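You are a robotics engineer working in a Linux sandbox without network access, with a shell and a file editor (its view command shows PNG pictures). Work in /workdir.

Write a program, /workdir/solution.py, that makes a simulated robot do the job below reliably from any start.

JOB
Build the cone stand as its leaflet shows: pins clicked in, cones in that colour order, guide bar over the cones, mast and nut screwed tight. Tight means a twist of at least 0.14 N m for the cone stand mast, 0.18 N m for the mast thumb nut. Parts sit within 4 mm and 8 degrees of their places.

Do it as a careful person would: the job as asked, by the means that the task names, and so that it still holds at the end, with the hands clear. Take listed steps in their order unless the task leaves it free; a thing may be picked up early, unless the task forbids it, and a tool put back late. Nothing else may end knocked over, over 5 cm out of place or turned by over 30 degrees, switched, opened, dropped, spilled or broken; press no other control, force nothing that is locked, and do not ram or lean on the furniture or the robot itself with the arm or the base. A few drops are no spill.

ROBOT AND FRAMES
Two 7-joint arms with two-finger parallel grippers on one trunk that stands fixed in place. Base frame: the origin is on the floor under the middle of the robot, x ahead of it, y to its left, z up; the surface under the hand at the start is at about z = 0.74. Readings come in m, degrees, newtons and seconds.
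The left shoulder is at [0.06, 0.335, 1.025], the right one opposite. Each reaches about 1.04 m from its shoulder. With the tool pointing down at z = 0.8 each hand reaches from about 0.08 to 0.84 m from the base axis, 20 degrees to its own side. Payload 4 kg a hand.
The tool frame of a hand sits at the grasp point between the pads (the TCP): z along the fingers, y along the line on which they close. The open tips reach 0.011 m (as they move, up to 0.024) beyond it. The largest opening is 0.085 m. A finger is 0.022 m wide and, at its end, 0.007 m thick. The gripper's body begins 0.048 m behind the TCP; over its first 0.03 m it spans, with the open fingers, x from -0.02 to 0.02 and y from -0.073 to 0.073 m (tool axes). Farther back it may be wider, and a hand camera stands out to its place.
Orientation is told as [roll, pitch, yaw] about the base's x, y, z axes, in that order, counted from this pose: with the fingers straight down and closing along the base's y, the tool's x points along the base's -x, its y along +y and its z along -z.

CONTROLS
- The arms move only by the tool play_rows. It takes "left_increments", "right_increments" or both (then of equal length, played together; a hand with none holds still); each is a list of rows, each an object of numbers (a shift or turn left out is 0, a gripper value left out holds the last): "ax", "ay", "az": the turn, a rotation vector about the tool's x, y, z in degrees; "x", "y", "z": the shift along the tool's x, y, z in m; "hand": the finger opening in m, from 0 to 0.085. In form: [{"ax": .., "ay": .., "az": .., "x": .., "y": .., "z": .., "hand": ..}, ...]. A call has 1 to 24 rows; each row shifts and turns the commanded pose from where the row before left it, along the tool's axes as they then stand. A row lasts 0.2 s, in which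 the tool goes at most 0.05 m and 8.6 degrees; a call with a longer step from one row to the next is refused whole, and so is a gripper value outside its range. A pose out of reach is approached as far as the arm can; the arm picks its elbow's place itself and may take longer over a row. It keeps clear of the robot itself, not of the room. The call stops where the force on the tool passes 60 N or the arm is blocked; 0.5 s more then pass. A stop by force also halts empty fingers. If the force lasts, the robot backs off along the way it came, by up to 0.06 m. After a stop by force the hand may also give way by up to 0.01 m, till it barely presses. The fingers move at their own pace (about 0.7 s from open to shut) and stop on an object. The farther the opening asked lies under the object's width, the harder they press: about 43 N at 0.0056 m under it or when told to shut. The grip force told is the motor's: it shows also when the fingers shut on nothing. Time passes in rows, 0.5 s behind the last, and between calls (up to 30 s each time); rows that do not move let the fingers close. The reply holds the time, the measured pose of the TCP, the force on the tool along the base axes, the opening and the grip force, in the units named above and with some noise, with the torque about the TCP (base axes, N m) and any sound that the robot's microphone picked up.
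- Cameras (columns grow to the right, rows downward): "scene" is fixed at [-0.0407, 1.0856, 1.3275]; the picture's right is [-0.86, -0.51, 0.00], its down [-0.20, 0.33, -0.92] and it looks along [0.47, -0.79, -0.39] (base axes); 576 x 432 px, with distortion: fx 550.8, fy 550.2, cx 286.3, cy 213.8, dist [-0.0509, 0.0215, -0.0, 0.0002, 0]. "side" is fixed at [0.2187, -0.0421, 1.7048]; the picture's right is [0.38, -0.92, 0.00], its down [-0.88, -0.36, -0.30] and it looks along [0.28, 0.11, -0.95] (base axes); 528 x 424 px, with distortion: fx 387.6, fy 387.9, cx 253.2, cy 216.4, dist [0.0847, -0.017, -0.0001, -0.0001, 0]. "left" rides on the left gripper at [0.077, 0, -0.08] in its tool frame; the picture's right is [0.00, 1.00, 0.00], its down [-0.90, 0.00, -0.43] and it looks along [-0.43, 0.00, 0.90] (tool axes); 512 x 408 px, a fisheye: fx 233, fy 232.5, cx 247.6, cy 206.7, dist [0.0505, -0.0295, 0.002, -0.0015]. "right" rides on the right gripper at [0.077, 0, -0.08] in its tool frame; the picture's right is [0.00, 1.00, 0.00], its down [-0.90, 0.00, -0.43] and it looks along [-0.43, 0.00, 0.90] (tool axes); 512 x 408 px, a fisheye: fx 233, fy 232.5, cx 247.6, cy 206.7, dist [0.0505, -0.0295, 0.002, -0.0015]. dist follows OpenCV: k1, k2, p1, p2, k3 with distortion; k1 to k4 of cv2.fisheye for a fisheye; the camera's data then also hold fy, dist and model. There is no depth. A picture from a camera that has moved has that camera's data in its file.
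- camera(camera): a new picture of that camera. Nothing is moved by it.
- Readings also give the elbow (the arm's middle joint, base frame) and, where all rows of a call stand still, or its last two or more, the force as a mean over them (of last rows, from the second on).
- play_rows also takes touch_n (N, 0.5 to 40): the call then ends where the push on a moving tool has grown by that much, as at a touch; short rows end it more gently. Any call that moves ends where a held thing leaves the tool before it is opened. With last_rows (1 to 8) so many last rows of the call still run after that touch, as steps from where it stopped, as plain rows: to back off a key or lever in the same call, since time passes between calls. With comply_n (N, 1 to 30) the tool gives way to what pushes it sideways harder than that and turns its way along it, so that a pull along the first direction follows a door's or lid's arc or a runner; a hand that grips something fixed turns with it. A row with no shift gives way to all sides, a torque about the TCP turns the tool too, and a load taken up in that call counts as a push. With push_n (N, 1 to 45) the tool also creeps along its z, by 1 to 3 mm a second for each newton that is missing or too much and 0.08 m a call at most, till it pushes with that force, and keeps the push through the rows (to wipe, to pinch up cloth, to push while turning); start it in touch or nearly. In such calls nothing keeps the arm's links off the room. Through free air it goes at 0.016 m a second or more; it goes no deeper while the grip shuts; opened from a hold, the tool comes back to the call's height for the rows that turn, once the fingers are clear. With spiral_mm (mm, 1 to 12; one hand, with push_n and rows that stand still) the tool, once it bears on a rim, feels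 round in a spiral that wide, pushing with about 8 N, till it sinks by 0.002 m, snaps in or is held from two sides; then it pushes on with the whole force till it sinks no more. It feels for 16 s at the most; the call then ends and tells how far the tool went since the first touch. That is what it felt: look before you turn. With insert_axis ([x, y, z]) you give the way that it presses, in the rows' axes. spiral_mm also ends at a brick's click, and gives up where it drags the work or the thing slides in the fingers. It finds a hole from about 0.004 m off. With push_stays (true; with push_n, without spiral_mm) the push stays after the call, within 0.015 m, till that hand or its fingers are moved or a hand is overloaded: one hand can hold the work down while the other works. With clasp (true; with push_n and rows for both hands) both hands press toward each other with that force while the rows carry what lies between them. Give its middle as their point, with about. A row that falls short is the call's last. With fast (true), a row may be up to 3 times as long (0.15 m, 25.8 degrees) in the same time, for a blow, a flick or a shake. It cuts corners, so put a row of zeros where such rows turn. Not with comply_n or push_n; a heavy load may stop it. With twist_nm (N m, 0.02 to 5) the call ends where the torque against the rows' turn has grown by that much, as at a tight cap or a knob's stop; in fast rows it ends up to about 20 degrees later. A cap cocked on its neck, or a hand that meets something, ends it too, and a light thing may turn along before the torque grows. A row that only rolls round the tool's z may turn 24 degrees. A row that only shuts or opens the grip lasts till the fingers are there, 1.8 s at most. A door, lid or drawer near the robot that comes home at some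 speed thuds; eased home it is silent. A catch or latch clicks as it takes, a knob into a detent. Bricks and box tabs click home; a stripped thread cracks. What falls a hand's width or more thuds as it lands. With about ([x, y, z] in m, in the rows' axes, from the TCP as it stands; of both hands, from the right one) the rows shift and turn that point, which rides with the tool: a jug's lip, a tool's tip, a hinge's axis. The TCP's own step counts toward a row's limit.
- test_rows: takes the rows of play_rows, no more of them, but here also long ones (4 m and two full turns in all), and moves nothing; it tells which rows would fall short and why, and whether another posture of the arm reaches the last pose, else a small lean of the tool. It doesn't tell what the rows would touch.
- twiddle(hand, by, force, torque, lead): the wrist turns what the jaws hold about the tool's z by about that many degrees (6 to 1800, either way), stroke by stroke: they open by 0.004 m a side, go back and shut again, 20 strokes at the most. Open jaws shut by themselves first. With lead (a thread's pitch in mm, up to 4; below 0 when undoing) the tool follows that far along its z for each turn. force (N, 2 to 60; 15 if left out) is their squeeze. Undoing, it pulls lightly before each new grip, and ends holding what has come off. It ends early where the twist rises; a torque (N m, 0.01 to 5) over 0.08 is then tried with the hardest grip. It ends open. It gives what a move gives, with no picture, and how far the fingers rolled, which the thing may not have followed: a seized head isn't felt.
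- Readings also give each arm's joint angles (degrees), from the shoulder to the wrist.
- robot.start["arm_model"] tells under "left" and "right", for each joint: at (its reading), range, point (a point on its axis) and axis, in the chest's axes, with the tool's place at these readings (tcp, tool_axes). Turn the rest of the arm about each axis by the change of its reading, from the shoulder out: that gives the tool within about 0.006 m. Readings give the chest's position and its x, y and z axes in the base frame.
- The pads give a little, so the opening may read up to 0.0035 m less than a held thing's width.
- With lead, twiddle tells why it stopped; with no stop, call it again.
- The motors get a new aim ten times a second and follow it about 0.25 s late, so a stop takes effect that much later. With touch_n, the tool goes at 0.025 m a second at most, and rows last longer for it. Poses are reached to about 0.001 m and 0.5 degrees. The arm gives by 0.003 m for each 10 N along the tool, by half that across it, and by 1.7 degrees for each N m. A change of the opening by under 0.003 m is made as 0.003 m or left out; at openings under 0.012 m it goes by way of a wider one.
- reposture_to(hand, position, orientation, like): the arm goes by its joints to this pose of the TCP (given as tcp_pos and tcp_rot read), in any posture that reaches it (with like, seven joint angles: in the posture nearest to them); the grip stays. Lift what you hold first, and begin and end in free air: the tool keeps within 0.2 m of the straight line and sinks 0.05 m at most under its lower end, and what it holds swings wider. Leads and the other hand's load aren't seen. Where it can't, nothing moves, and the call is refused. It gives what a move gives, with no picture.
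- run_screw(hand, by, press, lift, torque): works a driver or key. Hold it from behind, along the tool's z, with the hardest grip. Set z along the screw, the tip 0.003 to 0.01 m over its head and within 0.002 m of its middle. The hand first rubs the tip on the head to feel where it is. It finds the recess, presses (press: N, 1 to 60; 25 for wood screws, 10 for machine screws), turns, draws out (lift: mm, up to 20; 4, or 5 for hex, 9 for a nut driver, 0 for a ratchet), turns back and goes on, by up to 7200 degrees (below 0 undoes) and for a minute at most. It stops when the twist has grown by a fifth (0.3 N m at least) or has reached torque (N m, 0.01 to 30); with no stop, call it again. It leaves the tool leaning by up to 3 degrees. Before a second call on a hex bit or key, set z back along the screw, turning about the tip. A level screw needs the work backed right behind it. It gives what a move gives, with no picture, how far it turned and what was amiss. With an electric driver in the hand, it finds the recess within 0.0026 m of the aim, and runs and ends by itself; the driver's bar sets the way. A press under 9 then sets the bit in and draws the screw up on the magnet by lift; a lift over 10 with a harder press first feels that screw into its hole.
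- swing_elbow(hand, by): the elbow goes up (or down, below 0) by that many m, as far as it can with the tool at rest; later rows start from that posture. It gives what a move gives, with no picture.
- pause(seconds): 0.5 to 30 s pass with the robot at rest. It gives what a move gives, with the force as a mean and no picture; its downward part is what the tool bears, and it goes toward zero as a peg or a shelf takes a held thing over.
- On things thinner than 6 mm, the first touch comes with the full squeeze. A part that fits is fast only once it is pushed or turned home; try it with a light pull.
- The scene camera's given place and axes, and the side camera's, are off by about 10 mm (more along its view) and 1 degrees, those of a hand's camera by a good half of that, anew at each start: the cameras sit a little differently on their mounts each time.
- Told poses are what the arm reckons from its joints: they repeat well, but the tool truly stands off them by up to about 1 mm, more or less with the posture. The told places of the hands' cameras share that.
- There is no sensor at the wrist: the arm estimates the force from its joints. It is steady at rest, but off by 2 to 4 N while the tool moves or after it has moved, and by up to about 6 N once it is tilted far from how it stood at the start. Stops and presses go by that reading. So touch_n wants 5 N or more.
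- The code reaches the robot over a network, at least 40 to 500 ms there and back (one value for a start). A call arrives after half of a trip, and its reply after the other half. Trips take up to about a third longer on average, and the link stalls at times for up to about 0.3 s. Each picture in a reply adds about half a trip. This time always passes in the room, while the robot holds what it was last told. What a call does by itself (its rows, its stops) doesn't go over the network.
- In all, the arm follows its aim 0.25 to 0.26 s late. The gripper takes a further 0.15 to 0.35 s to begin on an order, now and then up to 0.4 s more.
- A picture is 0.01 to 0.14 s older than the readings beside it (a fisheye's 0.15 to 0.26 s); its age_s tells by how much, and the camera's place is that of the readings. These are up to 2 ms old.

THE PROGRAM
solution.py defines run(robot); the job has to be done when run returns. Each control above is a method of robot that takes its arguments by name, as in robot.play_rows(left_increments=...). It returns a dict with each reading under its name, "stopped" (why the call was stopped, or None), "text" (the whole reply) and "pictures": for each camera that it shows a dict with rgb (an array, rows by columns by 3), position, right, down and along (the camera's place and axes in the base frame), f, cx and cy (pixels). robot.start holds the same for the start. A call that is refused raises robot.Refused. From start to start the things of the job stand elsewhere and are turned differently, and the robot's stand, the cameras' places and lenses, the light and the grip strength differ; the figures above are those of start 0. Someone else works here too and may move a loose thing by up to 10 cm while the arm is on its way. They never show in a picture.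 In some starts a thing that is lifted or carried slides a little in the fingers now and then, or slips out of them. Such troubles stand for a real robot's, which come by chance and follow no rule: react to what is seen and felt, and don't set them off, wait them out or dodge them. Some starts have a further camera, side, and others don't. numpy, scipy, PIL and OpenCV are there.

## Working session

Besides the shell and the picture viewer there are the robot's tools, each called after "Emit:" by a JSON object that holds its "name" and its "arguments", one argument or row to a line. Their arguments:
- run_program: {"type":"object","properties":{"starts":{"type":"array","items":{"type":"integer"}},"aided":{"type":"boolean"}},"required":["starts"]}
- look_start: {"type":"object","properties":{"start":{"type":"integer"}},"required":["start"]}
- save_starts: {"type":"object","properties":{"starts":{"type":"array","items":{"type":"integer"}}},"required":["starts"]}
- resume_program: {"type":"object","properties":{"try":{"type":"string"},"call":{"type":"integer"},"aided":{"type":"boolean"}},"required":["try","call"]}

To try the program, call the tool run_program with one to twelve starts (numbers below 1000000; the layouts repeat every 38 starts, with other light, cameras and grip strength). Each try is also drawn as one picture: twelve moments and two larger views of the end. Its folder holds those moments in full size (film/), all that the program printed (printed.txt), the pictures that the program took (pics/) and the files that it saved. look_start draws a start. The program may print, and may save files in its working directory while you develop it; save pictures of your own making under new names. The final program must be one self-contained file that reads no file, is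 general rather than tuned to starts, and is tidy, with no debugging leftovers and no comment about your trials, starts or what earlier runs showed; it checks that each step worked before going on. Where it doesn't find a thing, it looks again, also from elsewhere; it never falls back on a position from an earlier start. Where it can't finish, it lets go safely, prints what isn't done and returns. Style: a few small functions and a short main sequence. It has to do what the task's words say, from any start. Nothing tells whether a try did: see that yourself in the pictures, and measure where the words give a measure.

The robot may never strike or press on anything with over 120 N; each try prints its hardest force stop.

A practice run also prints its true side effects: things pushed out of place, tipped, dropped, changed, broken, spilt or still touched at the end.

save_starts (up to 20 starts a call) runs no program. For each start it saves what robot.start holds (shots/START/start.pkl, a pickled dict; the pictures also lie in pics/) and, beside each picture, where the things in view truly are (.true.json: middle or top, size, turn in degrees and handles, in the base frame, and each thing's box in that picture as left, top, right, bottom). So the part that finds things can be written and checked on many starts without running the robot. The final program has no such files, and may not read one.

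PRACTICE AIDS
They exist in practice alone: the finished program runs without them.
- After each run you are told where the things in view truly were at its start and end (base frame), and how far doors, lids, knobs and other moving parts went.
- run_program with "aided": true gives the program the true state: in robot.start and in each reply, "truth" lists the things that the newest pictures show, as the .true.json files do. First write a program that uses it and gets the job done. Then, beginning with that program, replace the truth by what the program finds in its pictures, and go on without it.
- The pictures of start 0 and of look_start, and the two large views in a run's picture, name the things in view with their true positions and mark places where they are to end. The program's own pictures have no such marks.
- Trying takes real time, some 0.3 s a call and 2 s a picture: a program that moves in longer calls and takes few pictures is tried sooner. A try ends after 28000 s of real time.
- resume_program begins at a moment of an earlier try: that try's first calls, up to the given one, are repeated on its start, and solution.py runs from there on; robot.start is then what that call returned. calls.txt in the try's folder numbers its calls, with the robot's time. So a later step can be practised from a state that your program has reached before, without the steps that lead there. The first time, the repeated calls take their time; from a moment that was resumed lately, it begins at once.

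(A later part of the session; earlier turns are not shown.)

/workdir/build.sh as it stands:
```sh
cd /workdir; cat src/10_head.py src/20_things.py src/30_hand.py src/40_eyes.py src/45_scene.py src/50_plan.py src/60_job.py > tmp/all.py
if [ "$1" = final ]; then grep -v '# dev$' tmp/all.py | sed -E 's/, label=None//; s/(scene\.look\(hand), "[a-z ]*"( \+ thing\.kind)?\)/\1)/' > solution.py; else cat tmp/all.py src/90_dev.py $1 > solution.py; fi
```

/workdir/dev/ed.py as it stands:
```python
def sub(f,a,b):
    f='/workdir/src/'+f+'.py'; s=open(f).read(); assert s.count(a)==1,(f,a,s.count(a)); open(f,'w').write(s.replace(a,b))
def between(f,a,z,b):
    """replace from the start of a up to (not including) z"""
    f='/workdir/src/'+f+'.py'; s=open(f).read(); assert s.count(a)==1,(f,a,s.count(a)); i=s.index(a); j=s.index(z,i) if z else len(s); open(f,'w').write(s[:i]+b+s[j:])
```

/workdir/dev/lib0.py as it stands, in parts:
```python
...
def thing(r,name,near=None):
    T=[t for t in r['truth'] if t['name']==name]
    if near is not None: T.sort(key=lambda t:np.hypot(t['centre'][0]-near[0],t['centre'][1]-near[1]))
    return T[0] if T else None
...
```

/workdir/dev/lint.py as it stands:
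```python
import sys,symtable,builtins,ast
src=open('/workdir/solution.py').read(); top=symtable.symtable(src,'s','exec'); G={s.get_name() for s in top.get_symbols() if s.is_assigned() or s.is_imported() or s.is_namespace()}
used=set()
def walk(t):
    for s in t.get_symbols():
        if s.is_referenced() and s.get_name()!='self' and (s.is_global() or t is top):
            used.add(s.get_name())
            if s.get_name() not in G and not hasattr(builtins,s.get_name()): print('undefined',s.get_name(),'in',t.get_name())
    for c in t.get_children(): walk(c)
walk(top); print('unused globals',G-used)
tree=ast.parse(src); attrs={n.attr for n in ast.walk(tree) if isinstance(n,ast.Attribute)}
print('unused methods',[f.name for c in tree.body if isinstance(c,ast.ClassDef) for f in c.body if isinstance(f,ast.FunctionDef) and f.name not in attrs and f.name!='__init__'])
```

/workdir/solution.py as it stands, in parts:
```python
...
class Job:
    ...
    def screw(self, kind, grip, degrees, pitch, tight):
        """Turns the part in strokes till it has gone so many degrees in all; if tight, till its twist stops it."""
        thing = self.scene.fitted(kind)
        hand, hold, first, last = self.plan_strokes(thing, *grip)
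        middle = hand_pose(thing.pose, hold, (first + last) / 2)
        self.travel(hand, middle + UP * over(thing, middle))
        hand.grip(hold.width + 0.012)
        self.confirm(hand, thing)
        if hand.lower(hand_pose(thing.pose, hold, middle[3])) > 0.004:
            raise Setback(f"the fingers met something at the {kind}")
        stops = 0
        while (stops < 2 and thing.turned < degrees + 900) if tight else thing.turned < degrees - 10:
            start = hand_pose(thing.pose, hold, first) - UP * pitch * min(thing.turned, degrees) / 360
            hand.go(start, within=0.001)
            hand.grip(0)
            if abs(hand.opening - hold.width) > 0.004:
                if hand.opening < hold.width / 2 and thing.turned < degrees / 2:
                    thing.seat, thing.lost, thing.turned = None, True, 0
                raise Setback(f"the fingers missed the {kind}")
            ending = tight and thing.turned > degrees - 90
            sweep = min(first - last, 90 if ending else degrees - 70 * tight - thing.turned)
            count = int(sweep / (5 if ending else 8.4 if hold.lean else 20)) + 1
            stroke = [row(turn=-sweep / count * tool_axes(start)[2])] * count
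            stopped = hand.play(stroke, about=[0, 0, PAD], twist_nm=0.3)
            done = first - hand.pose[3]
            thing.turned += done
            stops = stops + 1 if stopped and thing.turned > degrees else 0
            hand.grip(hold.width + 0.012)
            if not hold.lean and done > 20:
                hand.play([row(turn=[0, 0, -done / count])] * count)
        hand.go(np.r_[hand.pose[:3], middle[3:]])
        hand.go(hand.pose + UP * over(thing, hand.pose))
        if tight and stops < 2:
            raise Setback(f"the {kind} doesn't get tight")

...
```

Emit:
{"name": "run_program", "arguments": {
  "starts": [146,147,148,149,150,151,152,153,154,155,156,157],
  "aided": false
}}

```text
start 146: the program ran to its end; ended at 1217 s after 675 calls; force stops 0; side effects: none; picture: runs/054_start146/film.png
truly, at the start (base frame, m): cone stand base middle [0.671, 0.084, 0.748], turned -78.0 degrees; cone holder middle [0.47, -0.365, 0.762], turned -176.0 degrees; hemming thread cone middle [0.482, -0.206, 0.789], turned 90.0 degrees; cone holder middle [0.364, -0.087, 0.762], turned 134.0 degrees; hemming thread cone middle [0.579, -0.319, 0.789], turned -18.0 degrees; cone holder middle [0.707, -0.322, 0.762], turned -75.0 degrees; hemming thread cone middle [0.666, -0.181, 0.789], turned -96.0 degrees; thread guide bar middle [0.413, 0.078, 0.746], turned 170.0 degrees; cone stand mast middle [0.634, -0.073, 0.869], turned -78.0 degrees; spool pin middle [0.492, -0.102, 0.796], turned -78.0 degrees; spool pin middle [0.536, -0.093, 0.796], turned -78.0 degrees; spool pin middle [0.58, -0.084, 0.796], turned -78.0 degrees; mast thumb nut middle [0.527, 0.069, 0.747], turned 94.0 degrees; quilt block frame middle [0.595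, 0.335, 0.749], turned -90.0 degrees; pin block middle [0.565, -0.087, 0.753], turned -78.0 degrees; square patch middle [0.495, 0.485, 0.753], turned -90.0 degrees
truly, at the end (base frame, m): cone stand base middle [0.671, 0.085, 0.748], turned -78.0 degrees; cone holder middle [0.649, 0.08, 0.778], turned -177.0 degrees; hemming thread cone middle [0.636, 0.148, 0.81], turned 90.0 degrees; cone holder middle [0.635, 0.148, 0.778], turned 134.0 degrees; hemming thread cone middle [0.65, 0.081, 0.81], turned -18.0 degrees; cone holder middle [0.664, 0.012, 0.778], turned -74.0 degrees; hemming thread cone middle [0.665, 0.011, 0.81], turned -96.0 degrees; thread guide bar middle [0.68, 0.087, 0.952], turned -78.0 degrees; cone stand mast middle [0.708, 0.093, 0.859], turned -62.0 degrees; spool pin middle [0.634, 0.149, 0.786], turned -69.0 degrees; spool pin middle [0.649, 0.08, 0.786], turned -37.0 degrees; spool pin middle [0.664, 0.012, 0.786], turned -80.0 degrees; mast thumb nut middle [0.708, 0.093, 0.966], turned 37.0 degrees; square patch middle [0.495, 0.485, 0.753], turned -90.0 degrees; strip patch middle [0.525, 0.55, 0.753], turned -90.0 degrees; strip patch middle [0.54, 0.615, 0.753], turned -90.0 degrees

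start 147: the program ran to its end; ended at 1178 s after 604 calls; force stops 0; side effects: none; picture: runs/054_start147/film.png
truly, at the start (base frame, m): cone stand base middle [0.543, -0.044, 0.748], turned 92.0 degrees; cone holder middle [0.811, 0.317, 0.762], turned 122.0 degrees; hemming thread cone middle [0.499, 0.293, 0.789], turned 104.0 degrees; cone holder middle [0.748, 0.22, 0.762], turned -83.0 degrees; hemming thread cone middle [0.536, 0.21, 0.789], turned 22.0 degrees; cone holder middle [0.666, 0.218, 0.762], turned -50.0 degrees; hemming thread cone middle [0.754, 0.104, 0.789], turned 18.0 degrees; thread guide bar middle [0.728, -0.054, 0.746], turned -117.0 degrees; cone stand mast middle [0.468, 0.119, 0.869], turned 83.0 degrees; spool pin middle [0.612, 0.101, 0.796], turned 83.0 degrees; spool pin middle [0.567, 0.106, 0.796], turned 83.0 degrees; spool pin middle [0.522, 0.112, 0.796], turned 83.0 degrees; mast thumb nut middle [0.715, -0.204, 0.747], turned 80.0 degrees; cone stand leaflet middle [0.326, 0.065, 0.873], turned 90.0 degrees; pin block middle [0.537, 0.11, 0.753], turned 83.0 degrees; quilt block leaflet middle [0.326, -0.455, 0.873], turned 90.0 degrees
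truly, at the end (base frame, m): cone stand base middle [0.543, -0.044, 0.748], turned 92.0 degrees; cone holder middle [0.563, 0.026, 0.778], turned 102.0 degrees; hemming thread cone middle [0.567, -0.114, 0.81], turned 103.0 degrees; cone holder middle [0.565, -0.043, 0.778], turned -123.0 degrees; hemming thread cone middle [0.564, -0.043, 0.81], turned 2.0 degrees; cone holder middle [0.568, -0.114, 0.778], turned -49.0 degrees; hemming thread cone middle [0.562, 0.027, 0.81], turned -2.0 degrees; thread guide bar middle [0.534, -0.044, 0.952], turned 95.0 degrees; cone stand mast middle [0.505, -0.046, 0.859], turned 105.0 degrees; spool pin middle [0.563, 0.026, 0.786], turned 82.0 degrees; spool pin middle [0.565, -0.043, 0.786], turned -167.0 degrees; spool pin middle [0.568, -0.113, 0.786], turned 82.0 degrees; mast thumb nut middle [0.505, -0.046, 0.966], turned 61.0 degrees; quilt block leaflet middle [0.326, -0.455, 0.873], turned 90.0 degrees; strip patch middle [0.525, -0.55, 0.753], turned 90.0 degrees; strip patch middle [0.51, -0.615, 0.753], turned 90.0 degrees

start 148: the program ran to its end; ended at 1185 s after 706 calls; force stops 0; side effects: none; picture: runs/054_start148/film.png
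truly, at the start (base frame, m): cone stand base middle [0.655, 0.103, 0.748], turned -84.0 degrees; cone holder middle [0.421, -0.147, 0.762], turned 60.0 degrees; hemming thread cone middle [0.318, -0.136, 0.789], turned 62.0 degrees; cone holder middle [0.386, -0.29, 0.762], turned 44.0 degrees; hemming thread cone middle [0.66, -0.26, 0.789], turned 52.0 degrees; cone holder middle [0.522, -0.19, 0.762], turned -119.0 degrees; hemming thread cone middle [0.377, -0.032, 0.789], turned -105.0 degrees; thread guide bar middle [0.416, 0.139, 0.746], turned 177.0 degrees; cone stand mast middle [0.728, -0.068, 0.869], turned -80.0 degrees; spool pin middle [0.585, -0.093, 0.796], turned -80.0 degrees; spool pin middle [0.63, -0.085, 0.796], turned -80.0 degrees; spool pin middle [0.674, -0.078, 0.796], turned -80.0 degrees; mast thumb nut middle [0.473, 0.044, 0.747], turned -17.0 degrees; quilt block frame middle [0.595, 0.385, 0.749], turned -90.0 degrees; pin block middle [0.659, -0.08, 0.753], turned -80.0 degrees; square patch middle [0.495, 0.535, 0.753], turned -90.0 degrees
truly, at the end (base frame, m): cone stand base middle [0.656, 0.104, 0.748], turned -84.0 degrees; cone holder middle [0.626, 0.171, 0.778], turned 60.0 degrees; hemming thread cone middle [0.626, 0.17, 0.81], turned 62.0 degrees; cone holder middle [0.641, 0.031, 0.778], turned 17.0 degrees; hemming thread cone middle [0.634, 0.101, 0.81], turned 51.0 degrees; cone holder middle [0.634, 0.101, 0.778], turned -118.0 degrees; hemming thread cone middle [0.641, 0.031, 0.81], turned -108.0 degrees; thread guide bar middle [0.665, 0.103, 0.952], turned -81.0 degrees; cone stand mast middle [0.693, 0.107, 0.859], turned -78.0 degrees; spool pin middle [0.626, 0.171, 0.786], turned -80.0 degrees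; spool pin middle [0.633, 0.101, 0.786], turned -30.0 degrees; spool pin middle [0.641, 0.032, 0.786], turned -79.0 degrees; mast thumb nut middle [0.693, 0.107, 0.966], turned -56.0 degrees; square patch middle [0.495, 0.535, 0.753], turned -90.0 degrees; strip patch middle [0.525, 0.6, 0.753], turned -90.0 degrees; strip patch middle [0.54, 0.665, 0.753], turned -90.0 degrees
Trying again because the holder slipped out of the fingers.

start 149: the program ran to its end; ended at 1106 s after 673 calls; force stops 0; side effects: none; picture: runs/054_start149/film.png
truly, at the start (base frame, m): cone stand base middle [0.688, 0.201, 0.748], turned -95.0 degrees; cone holder middle [0.461, 0.094, 0.762], turned -24.0 degrees; hemming thread cone middle [0.611, -0.132, 0.789], turned -103.0 degrees; cone holder middle [0.733, -0.179, 0.762], turned 129.0 degrees; hemming thread cone middle [0.473, -0.053, 0.789], turned -5.0 degrees; cone holder middle [0.744, -0.081, 0.762], turned -154.0 degrees; hemming thread cone middle [0.368, -0.09, 0.789], turned 69.0 degrees; thread guide bar middle [0.496, 0.281, 0.746], turned 126.0 degrees; cone stand mast middle [0.743, 0.034, 0.869], turned -85.0 degrees; spool pin middle [0.598, 0.021, 0.796], turned -85.0 degrees; spool pin middle [0.643, 0.025, 0.796], turned -85.0 degrees; spool pin middle [0.688, 0.029, 0.796], turned -85.0 degrees; mast thumb nut middle [0.672, -0.038, 0.747], turned -109.0 degrees; quilt block frame middle [0.645, 0.485, 0.749], turned -90.0 degrees; pin block middle [0.673, 0.028, 0.753], turned -85.0 degrees
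truly, at the end (base frame, m): cone stand base middle [0.688, 0.201, 0.748], turned -95.0 degrees; cone holder middle [0.672, 0.272, 0.778], turned -24.0 degrees; hemming thread cone middle [0.673, 0.272, 0.81], turned -104.0 degrees; cone holder middle [0.66, 0.133, 0.778], turned 129.0 degrees; hemming thread cone middle [0.668, 0.203, 0.81], turned -6.0 degrees; cone holder middle [0.666, 0.203, 0.778], turned -174.0 degrees; hemming thread cone middle [0.661, 0.134, 0.81], turned 68.0 degrees; thread guide bar middle [0.697, 0.2, 0.952], turned -94.0 degrees; cone stand mast middle [0.726, 0.198, 0.859], turned -74.0 degrees; spool pin middle [0.672, 0.273, 0.786], turned -87.0 degrees; spool pin middle [0.666, 0.203, 0.786], turned -54.0 degrees; spool pin middle [0.66, 0.133, 0.786], turned -76.0 degrees; mast thumb nut middle [0.726, 0.198, 0.966], turned -78.0 degrees; square patch middle [0.545, 0.635, 0.753], turned -90.0 degrees; quilt block frame middle [0.645, 0.485, 0.749], turned -90.0 degrees; strip patch middle [0.575, 0.7, 0.753], turned -90.0 degrees

start 150: the program ran to its end; ended at 1085 s after 677 calls; force stops 0; side effects: none; picture: runs/054_start150/film.png
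truly, at the start (base frame, m): cone stand base middle [0.724, 0.206, 0.748], turned -104.0 degrees; cone holder middle [0.447, -0.044, 0.762], turned 103.0 degrees; hemming thread cone middle [0.588, -0.036, 0.789], turned 91.0 degrees; cone holder middle [0.702, -0.054, 0.762], turned 9.0 degrees; hemming thread cone middle [0.756, -0.157, 0.789], turned -152.0 degrees; cone holder middle [0.613, -0.114, 0.762], turned -178.0 degrees; hemming thread cone middle [0.562, 0.156, 0.789], turned 12.0 degrees; thread guide bar middle [0.517, 0.293, 0.746], turned 30.0 degrees; cone stand mast middle [0.735, 0.05, 0.869], turned -90.0 degrees; spool pin middle [0.59, 0.05, 0.796], turned -90.0 degrees; spool pin middle [0.635, 0.05, 0.796], turned -90.0 degrees; spool pin middle [0.68, 0.05, 0.796], turned -90.0 degrees; mast thumb nut middle [0.41, 0.046, 0.747], turned 44.0 degrees; pin block middle [0.665, 0.05, 0.753], turned -90.0 degrees; quilt block frame middle [0.645, 0.485, 0.749], turned -90.0 degrees
truly, at the end (base frame, m): cone stand base middle [0.724, 0.206, 0.748], turned -104.0 degrees; cone holder middle [0.719, 0.279, 0.778], turned 103.0 degrees; hemming thread cone middle [0.719, 0.279, 0.81], turned 92.0 degrees; cone holder middle [0.686, 0.144, 0.778], turned 40.0 degrees; hemming thread cone middle [0.703, 0.211, 0.81], turned -162.0 degrees; cone holder middle [0.702, 0.211, 0.778], turned -177.0 degrees; hemming thread cone middle [0.686, 0.144, 0.81], turned 13.0 degrees; thread guide bar middle [0.733, 0.205, 0.952], turned -104.0 degrees; cone stand mast middle [0.76, 0.197, 0.859], turned -68.0 degrees; spool pin middle [0.718, 0.28, 0.786], turned -90.0 degrees; spool pin middle [0.702, 0.211, 0.786], turned -68.0 degrees; spool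 pin middle [0.685, 0.143, 0.786], turned -91.0 degrees; mast thumb nut middle [0.76, 0.197, 0.966], turned -5.0 degrees; square patch middle [0.545, 0.635, 0.753], turned -90.0 degrees; quilt block frame middle [0.645, 0.485, 0.749], turned -90.0 degrees; strip patch middle [0.575, 0.7, 0.753], turned -90.0 degrees

start 151: the program ran to its end; ended at 964 s after 587 calls; force stops 0; side effects: none; picture: runs/054_start151/film.png
truly, at the start (base frame, m): cone stand base middle [0.71, 0.214, 0.748], turned 111.0 degrees; cone holder middle [0.412, 0.093, 0.762], turned 146.0 degrees; hemming thread cone middle [0.673, -0.095, 0.789], turned -135.0 degrees; cone holder middle [0.569, 0.112, 0.762], turned 20.0 degrees; hemming thread cone middle [0.779, -0.005, 0.789], turned 63.0 degrees; cone holder middle [0.637, -0.208, 0.762], turned -126.0 degrees; hemming thread cone middle [0.485, -0.147, 0.789], turned -145.0 degrees; thread guide bar middle [0.405, 0.243, 0.746], turned -45.0 degrees; cone stand mast middle [0.677, 0.005, 0.869], turned -100.0 degrees; spool pin middle [0.534, 0.03, 0.796], turned -100.0 degrees; spool pin middle [0.578, 0.022, 0.796], turned -100.0 degrees; spool pin middle [0.623, 0.015, 0.796], turned -100.0 degrees; mast thumb nut middle [0.474, 0.006, 0.747], turned -137.0 degrees; pin block middle [0.608, 0.017, 0.753], turned -100.0 degrees; quilt block frame middle [0.645, 0.485, 0.749], turned -90.0 degrees
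truly, at the end (base frame, m): cone stand base middle [0.71, 0.214, 0.748], turned 111.0 degrees; cone holder middle [0.756, 0.157, 0.778], turned -177.0 degrees; hemming thread cone middle [0.755, 0.157, 0.81], turned -95.0 degrees; cone holder middle [0.731, 0.222, 0.778], turned 20.0 degrees; hemming thread cone middle [0.731, 0.221, 0.81], turned 23.0 degrees; cone holder middle [0.705, 0.288, 0.778], turned -126.0 degrees; hemming thread cone middle [0.705, 0.287, 0.81], turned -144.0 degrees; thread guide bar middle [0.702, 0.21, 0.952], turned 110.0 degrees; cone stand mast middle [0.675, 0.201, 0.859], turned -78.0 degrees; spool pin middle [0.756, 0.157, 0.786], turned -88.0 degrees; spool pin middle [0.731, 0.222, 0.786], turned 162.0 degrees; spool pin middle [0.706, 0.288, 0.786], turned -98.0 degrees; mast thumb nut middle [0.675, 0.201, 0.966], turned -162.0 degrees; square patch middle [0.545, 0.635, 0.753], turned -90.0 degrees; quilt block frame middle [0.645, 0.485, 0.749], turned -90.0 degrees; strip patch middle [0.575, 0.7, 0.753], turned -90.0 degrees

start 152: the program ran to its end; ended at 1040 s after 571 calls; force stops 0; side effects: none; picture: runs/054_start152/film.png
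truly, at the start (base frame, m): cone stand base middle [0.64, 0.242, 0.748], turned 173.0 degrees; cone holder middle [0.504, -0.136, 0.762], turned -121.0 degrees; hemming thread cone middle [0.722, -0.131, 0.789], turned -26.0 degrees; cone holder middle [0.518, -0.015, 0.762], turned -178.0 degrees; hemming thread cone middle [0.606, -0.113, 0.789], turned -156.0 degrees; cone holder middle [0.465, 0.105, 0.762], turned 31.0 degrees; hemming thread cone middle [0.392, -0.048, 0.789], turned -34.0 degrees; thread guide bar middle [0.381, 0.317, 0.746], turned -7.0 degrees; cone stand mast middle [0.729, 0.084, 0.869], turned -86.0 degrees; spool pin middle [0.585, 0.075, 0.796], turned -86.0 degrees; spool pin middle [0.63, 0.078, 0.796], turned -86.0 degrees; spool pin middle [0.675, 0.081, 0.796], turned -86.0 degrees; mast thumb nut middle [0.638, 0.003, 0.747], turned 75.0 degrees; quilt block frame middle [0.595, 0.535, 0.749], turned -90.0 degrees; pin block middle [0.66, 0.08, 0.753], turned -86.0 degrees; cone stand leaflet middle [0.878, 0.138, 0.873], turned -89.0 degrees
truly, at the end (base frame, m): cone stand base middle [0.639, 0.241, 0.748], turned 173.0 degrees; cone holder middle [0.572, 0.272, 0.778], turned -122.0 degrees; hemming thread cone middle [0.71, 0.255, 0.81], turned -46.0 degrees; cone holder middle [0.641, 0.264, 0.778], turned -129.0 degrees; hemming thread cone middle [0.641, 0.263, 0.81], turned -156.0 degrees; cone holder middle [0.711, 0.255, 0.778], turned 37.0 degrees; hemming thread cone middle [0.571, 0.271, 0.81], turned -35.0 degrees; thread guide bar middle [0.637, 0.232, 0.952], turned 174.0 degrees; cone stand mast middle [0.635, 0.204, 0.859], turned -87.0 degrees; spool pin middle [0.711, 0.255, 0.786], turned -85.0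 degrees; spool pin middle [0.642, 0.264, 0.786], turned -145.0 degrees; spool pin middle [0.572, 0.272, 0.786], turned -86.0 degrees; mast thumb nut middle [0.635, 0.204, 0.966], turned 54.0 degrees; quilt block frame middle [0.595, 0.535, 0.749], turned -90.0 degrees; square patch middle [0.495, 0.685, 0.753], turned -90.0 degrees; strip patch middle [0.525, 0.75, 0.753], turned -90.0 degrees

start 153: the program ran to its end; ended at 931 s after 591 calls; force stops 0; side effects: none; picture: runs/054_start153/film.png
truly, at the start (base frame, m): cone stand base middle [0.65, 0.171, 0.748], turned -102.0 degrees; cone holder middle [0.327, 0.092, 0.762], turned -176.0 degrees; hemming thread cone middle [0.724, -0.173, 0.789], turned 86.0 degrees; cone holder middle [0.313, -0.049, 0.762], turned 20.0 degrees; hemming thread cone middle [0.641, -0.082, 0.789], turned -117.0 degrees; cone holder middle [0.72, -0.25, 0.762], turned 173.0 degrees; hemming thread cone middle [0.435, -0.204, 0.789], turned -19.0 degrees; thread guide bar middle [0.471, 0.176, 0.746], turned -116.0 degrees; cone stand mast middle [0.676, 0.005, 0.869], turned -86.0 degrees; spool pin middle [0.532, -0.006, 0.796], turned -86.0 degrees; spool pin middle [0.576, -0.003, 0.796], turned -86.0 degrees; spool pin middle [0.621, 0.001, 0.796], turned -86.0 degrees; mast thumb nut middle [0.515, -0.161, 0.747], turned 100.0 degrees; pin block middle [0.606, 0.0, 0.753], turned -86.0 degrees
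truly, at the end (base frame, m): cone stand base middle [0.651, 0.171, 0.748], turned -102.0 degrees; cone holder middle [0.643, 0.245, 0.778], turned -175.0 degrees; hemming thread cone middle [0.645, 0.245, 0.81], turned 86.0 degrees; cone holder middle [0.629, 0.176, 0.778], turned 49.0 degrees; hemming thread cone middle [0.63, 0.176, 0.81], turned -118.0 degrees; cone holder middle [0.615, 0.107, 0.778], turned 173.0 degrees; hemming thread cone middle [0.615, 0.108, 0.81], turned -19.0 degrees; thread guide bar middle [0.66, 0.171, 0.952], turned -103.0 degrees; cone stand mast middle [0.687, 0.164, 0.859], turned -66.0 degrees; spool pin middle [0.643, 0.244, 0.786], turned -87.0 degrees; spool pin middle [0.629, 0.176, 0.786], turned -54.0 degrees; spool pin middle [0.614, 0.107, 0.786], turned -86.0 degrees; mast thumb nut middle [0.687, 0.164, 0.966], turned 85.0 degrees; square patch middle [0.495, 0.585, 0.753], turned -90.0 degrees; strip patch middle [0.525, 0.65, 0.753], turned -90.0 degrees; quilt block frame middle [0.595, 0.435, 0.749], turned -90.0 degrees

start 154: the program ran to its end; ended at 1173 s after 730 calls; force stops 0; side effects: none; picture: runs/054_start154/film.png
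truly, at the start (base frame, m): cone stand base middle [0.714, 0.297, 0.748], turned -82.0 degrees; cone holder middle [0.556, -0.011, 0.762], turned -109.0 degrees; hemming thread cone middle [0.83, -0.129, 0.789], turned 23.0 degrees; cone holder middle [0.537, 0.227, 0.762], turned -84.0 degrees; hemming thread cone middle [0.641, 0.027, 0.789], turned -106.0 degrees; cone holder middle [0.744, -0.091, 0.762], turned -22.0 degrees; hemming thread cone middle [0.425, 0.039, 0.789], turned 105.0 degrees; thread guide bar middle [0.417, 0.295, 0.746], turned 114.0 degrees; cone stand mast middle [0.732, 0.116, 0.869], turned -101.0 degrees; spool pin middle [0.59, 0.143, 0.796], turned -101.0 degrees; spool pin middle [0.634, 0.135, 0.796], turned -101.0 degrees; spool pin middle [0.678, 0.126, 0.796], turned -101.0 degrees; mast thumb nut middle [0.714, 0.044, 0.747], turned 33.0 degrees; quilt block frame middle [0.645, 0.535, 0.749], turned -90.0 degrees; square patch middle [0.545, 0.685, 0.753], turned -90.0 degrees
truly, at the end (base frame, m): cone stand base middle [0.714, 0.297, 0.748], turned -82.0 degrees; cone holder middle [0.692, 0.294, 0.778], turned -110.0 degrees; hemming thread cone middle [0.684, 0.363, 0.81], turned 24.0 degrees; cone holder middle [0.683, 0.364, 0.778], turned -84.0 degrees; hemming thread cone middle [0.693, 0.295, 0.81], turned -110.0 degrees; cone holder middle [0.701, 0.225, 0.778], turned 28.0 degrees; hemming thread cone middle [0.702, 0.226, 0.81], turned 104.0 degrees; thread guide bar middle [0.723, 0.299, 0.952], turned -82.0 degrees; cone stand mast middle [0.751, 0.302, 0.859], turned -61.0 degrees; spool pin middle [0.683, 0.364, 0.786], turned -71.0 degrees; spool pin middle [0.692, 0.294, 0.786], turned -40.0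 degrees; spool pin middle [0.701, 0.225, 0.786], turned -102.0 degrees; mast thumb nut middle [0.751, 0.302, 0.966], turned -5.0 degrees; square patch middle [0.545, 0.685, 0.753], turned -90.0 degrees; quilt block frame middle [0.645, 0.535, 0.749], turned -90.0 degrees; strip patch middle [0.575, 0.75, 0.753], turned -90.0 degrees
Trying again because the bar slipped out of the fingers.

start 155: the program ran to its end; ended at 1159 s after 621 calls; force stops 0; side effects: none; picture: runs/054_start155/film.png
truly, at the start (base frame, m): cone stand base middle [0.6, 0.137, 0.748], turned -49.0 degrees; cone holder middle [0.358, -0.014, 0.762], turned -45.0 degrees; hemming thread cone middle [0.659, -0.22, 0.789], turned -61.0 degrees; cone holder middle [0.42, -0.181, 0.762], turned -40.0 degrees; hemming thread cone middle [0.668, -0.13, 0.789], turned 118.0 degrees; cone holder middle [0.507, -0.297, 0.762], turned -7.0 degrees; hemming thread cone middle [0.558, -0.19, 0.789], turned -144.0 degrees; thread guide bar middle [0.368, 0.135, 0.746], turned 34.0 degrees; cone stand mast middle [0.712, -0.048, 0.869], turned -89.0 degrees; spool pin middle [0.567, -0.05, 0.796], turned -89.0 degrees; spool pin middle [0.612, -0.05, 0.796], turned -89.0 degrees; spool pin middle [0.657, -0.049, 0.796], turned -89.0 degrees; mast thumb nut middle [0.536, -0.119, 0.747], turned -159.0 degrees; pin block middle [0.642, -0.049, 0.753], turned -89.0 degrees; quilt block frame middle [0.595, 0.385, 0.749], turned -90.0 degrees
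truly, at the end (base frame, m): cone stand base middle [0.6, 0.137, 0.748], turned -49.0 degrees; cone holder middle [0.537, 0.176, 0.778], turned -45.0 degrees; hemming thread cone middle [0.537, 0.175, 0.81], turned -60.0 degrees; cone holder middle [0.583, 0.123, 0.778], turned -41.0 degrees; hemming thread cone middle [0.583, 0.124, 0.81], turned 118.0 degrees; cone holder middle [0.629, 0.069, 0.778], turned -6.0 degrees; hemming thread cone middle [0.629, 0.069, 0.81], turned -144.0 degrees; thread guide bar middle [0.607, 0.143, 0.952], turned -49.0 degrees; cone stand mast middle [0.628, 0.161, 0.859], turned -98.0 degrees; spool pin middle [0.537, 0.175, 0.786], turned -40.0 degrees; spool pin middle [0.583, 0.122, 0.786], turned -90.0 degrees; spool pin middle [0.629, 0.069, 0.786], turned -90.0 degrees; mast thumb nut middle [0.628, 0.161, 0.966], turned -176.0 degrees; square patch middle [0.495, 0.535, 0.753], turned -90.0 degrees; strip patch middle [0.525, 0.6, 0.753], turned -90.0 degrees; strip patch middle [0.54, 0.665, 0.753], turned -90.0 degrees
Trying again because the nut has been moved.

start 156: the program ran to its end; ended at 959 s after 568 calls; force stops 0; side effects: none; picture: runs/054_start156/film.png
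truly, at the start (base frame, m): cone stand base middle [0.671, 0.296, 0.748], turned -76.0 degrees; cone holder middle [0.39, 0.153, 0.762], turned -179.0 degrees; hemming thread cone middle [0.611, -0.101, 0.789], turned -162.0 degrees; cone holder middle [0.479, 0.054, 0.762], turned 165.0 degrees; hemming thread cone middle [0.535, -0.154, 0.789], turned -91.0 degrees; cone holder middle [0.713, -0.06, 0.762], turned 92.0 degrees; hemming thread cone middle [0.455, -0.126, 0.789], turned 136.0 degrees; thread guide bar middle [0.455, 0.33, 0.746], turned 25.0 degrees; cone stand mast middle [0.715, 0.114, 0.869], turned -92.0 degrees; spool pin middle [0.57, 0.118, 0.796], turned -92.0 degrees; spool pin middle [0.615, 0.117, 0.796], turned -92.0 degrees; spool pin middle [0.66, 0.116, 0.796], turned -92.0 degrees; mast thumb nut middle [0.43, 0.221, 0.747], turned 66.0 degrees; pin block middle [0.645, 0.116, 0.753], turned -92.0 degrees; quilt block frame middle [0.595, 0.535, 0.749], turned -90.0 degrees
truly, at the end (base frame, m): cone stand base middle [0.671, 0.296, 0.748], turned -76.0 degrees; cone holder middle [0.632, 0.359, 0.778], turned -178.0 degrees; hemming thread cone middle [0.632, 0.358, 0.81], turned -161.0 degrees; cone holder middle [0.65, 0.291, 0.778], turned 175.0 degrees; hemming thread cone middle [0.65, 0.291, 0.81], turned -91.0 degrees; cone holder middle [0.667, 0.223, 0.778], turned 62.0 degrees; hemming thread cone middle [0.667, 0.223, 0.81], turned 136.0 degrees; thread guide bar middle [0.68, 0.298, 0.952], turned -74.0 degrees; cone stand mast middle [0.707, 0.306, 0.859], turned -71.0 degrees; spool pin middle [0.632, 0.359, 0.786], turned -73.0 degrees; spool pin middle [0.649, 0.291, 0.786], turned -41.0 degrees; spool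 pin middle [0.667, 0.223, 0.786], turned -92.0 degrees; mast thumb nut middle [0.707, 0.306, 0.966], turned 30.0 degrees; quilt block frame middle [0.595, 0.535, 0.749], turned -90.0 degrees; square patch middle [0.495, 0.685, 0.753], turned -90.0 degrees; strip patch middle [0.525, 0.75, 0.753], turned -90.0 degrees

start 157: the program ran to its end; ended at 968 s after 578 calls; force stops 0; side effects: none; picture: runs/054_start157/film.png
truly, at the start (base frame, m): cone stand base middle [0.63, 0.172, 0.748], turned 119.0 degrees; cone holder middle [0.392, 0.108, 0.762], turned 100.0 degrees; hemming thread cone middle [0.509, -0.108, 0.789], turned -168.0 degrees; cone holder middle [0.657, -0.159, 0.762], turned 32.0 degrees; hemming thread cone middle [0.788, -0.231, 0.789], turned -30.0 degrees; cone holder middle [0.664, -0.254, 0.762], turned 46.0 degrees; hemming thread cone middle [0.363, -0.063, 0.789], turned -15.0 degrees; thread guide bar middle [0.402, 0.259, 0.746], turned -41.0 degrees; cone stand mast middle [0.681, -0.009, 0.869], turned -89.0 degrees; spool pin middle [0.536, -0.012, 0.796], turned -89.0 degrees; spool pin middle [0.581, -0.011, 0.796], turned -89.0 degrees; spool pin middle [0.626, -0.01, 0.796], turned -89.0 degrees; mast thumb nut middle [0.445, -0.176, 0.747], turned -172.0 degrees; pin block middle [0.611, -0.01, 0.753], turned -89.0 degrees; quilt block frame middle [0.595, 0.435, 0.749], turned -90.0 degrees; cone stand leaflet middle [0.88, 0.042, 0.873], turned -90.0 degrees
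truly, at the end (base frame, m): cone stand base middle [0.63, 0.172, 0.748], turned 119.0 degrees; cone holder middle [0.683, 0.121, 0.778], turned 99.0 degrees; hemming thread cone middle [0.682, 0.121, 0.81], turned -168.0 degrees; cone holder middle [0.649, 0.183, 0.778], turned 12.0 degrees; hemming thread cone middle [0.65, 0.183, 0.81], turned -90.0 degrees; cone holder middle [0.615, 0.245, 0.778], turned 37.0 degrees; hemming thread cone middle [0.615, 0.245, 0.81], turned -15.0 degrees; thread guide bar middle [0.622, 0.169, 0.952], turned 122.0 degrees; cone stand mast middle [0.597, 0.154, 0.859], turned -86.0 degrees; spool pin middle [0.683, 0.122, 0.786], turned -79.0 degrees; spool pin middle [0.649, 0.183, 0.786], turned 171.0 degrees; spool pin middle [0.616, 0.244, 0.786], turned -88.0 degrees; mast thumb nut middle [0.597, 0.154, 0.966], turned 175.0 degrees; square patch middle [0.495, 0.585, 0.753], turned -90.0 degrees; strip patch middle [0.525, 0.65, 0.753], turned -90.0 degrees; quilt block frame middle [0.595, 0.435, 0.749], turned -90.0 degrees
```

```bash
cd /workdir && python -c "
import cv2
im=cv2.imread('runs/054_start154/film.png'); print(im.shape); h=im.shape[0]
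cv2.imwrite('tmp/m.png',im[int(h*0.52):])"
```

```text
(1000, 1280, 3)
```

View /workdir/tmp/m.png

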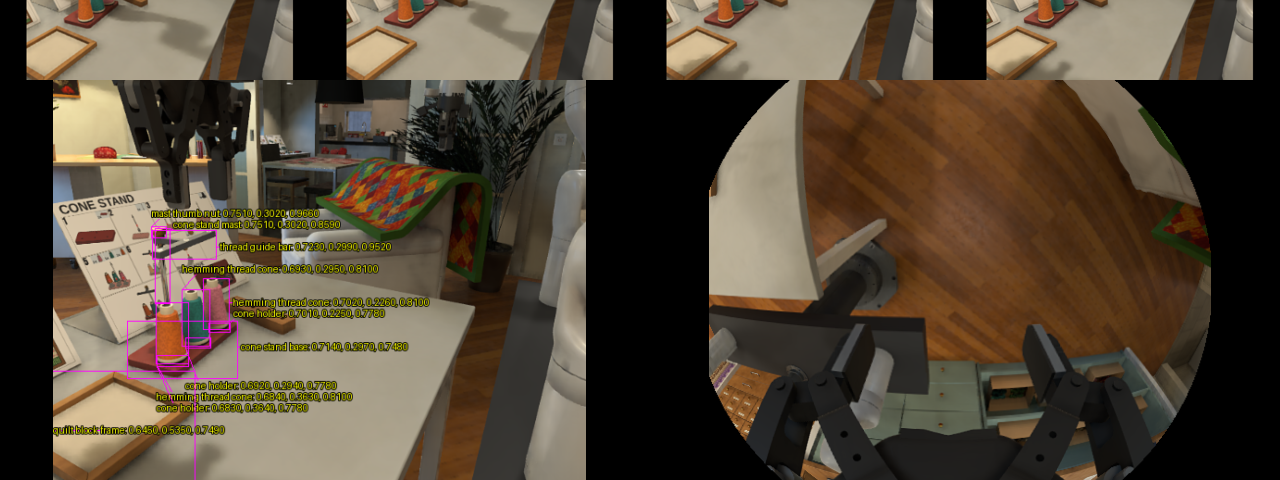

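```bash
cd /workdir && cat > dev/e97.py <<'EOF'
from ed import *
sub('60_job','while (stops < 2 and thing.turned < degrees + 900) if tight','while (stops < 3 and thing.turned < degrees + 1400) if tight')
sub('60_job','stops = stops + 1 if stopped and thing.turned > degrees else 0','stops += bool(stopped) and thing.turned > degrees')
sub('60_job','if tight and stops < 2:','if tight and stops < 3:')
sub('60_job','"""Turns the part in strokes till it has gone so many degrees in all; if tight, till its twist stops it."""','"""Turns the part in strokes by so many degrees in all; if tight, on till its twist has stopped three."""')
EOF
./py e97.py; sh build.sh final && ./py lint.py; awk 'length>121' solution.py; grep -nE 'note\(|record\(|# dev|truth|open\(|label' solution.py; sed -n '/def screw/,/def square_bar/p' solution.py; cp solution.py old/final_d.py
```

```text
unused globals {'run'}
unused methods []
    def screw(self, kind, grip, degrees, pitch, tight):
        """Turns the part in strokes by so many degrees in all; if tight, on till its twist has stopped three."""
        thing = self.scene.fitted(kind)
        hand, hold, first, last = self.plan_strokes(thing, *grip)
        middle = hand_pose(thing.pose, hold, (first + last) / 2)
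        self.travel(hand, middle + UP * over(thing, middle))
        hand.grip(hold.width + 0.012)
        self.confirm(hand, thing)
        if hand.lower(hand_pose(thing.pose, hold, middle[3])) > 0.004:
            raise Setback(f"the fingers met something at the {kind}")
        stops = 0
        while (stops < 3 and thing.turned < degrees + 1400) if tight else thing.turned < degrees - 10:
            start = hand_pose(thing.pose, hold, first) - UP * pitch * min(thing.turned, degrees) / 360
            hand.go(start, within=0.001)
            hand.grip(0)
            if abs(hand.opening - hold.width) > 0.004:
                if hand.opening < hold.width / 2 and thing.turned < degrees / 2:
                    thing.seat, thing.lost, thing.turned = None, True, 0
                raise Setback(f"the fingers missed the {kind}")
            ending = tight and thing.turned > degrees - 90
            sweep = min(first - last, 90 if ending else degrees - 70 * tight - thing.turned)
            count = int(sweep / (5 if ending else 8.4 if hold.lean else 20)) + 1
            stroke = [row(turn=-sweep / count * tool_axes(start)[2])] * count
            stopped = hand.play(stroke, about=[0, 0, PAD], twist_nm=0.3)
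            done = first - hand.pose[3]
            thing.turned += done
            stops += bool(stopped) and thing.turned > degrees
            hand.grip(hold.width + 0.012)
            if not hold.lean and done > 20:
                hand.play([row(turn=[0, 0, -done / count])] * count)
        hand.go(np.r_[hand.pose[:3], middle[3:]])
        hand.go(hand.pose + UP * over(thing, hand.pose))
        if tight and stops < 3:
            raise Setback(f"the {kind} doesn't get tight")

    def square_bar(self):
```

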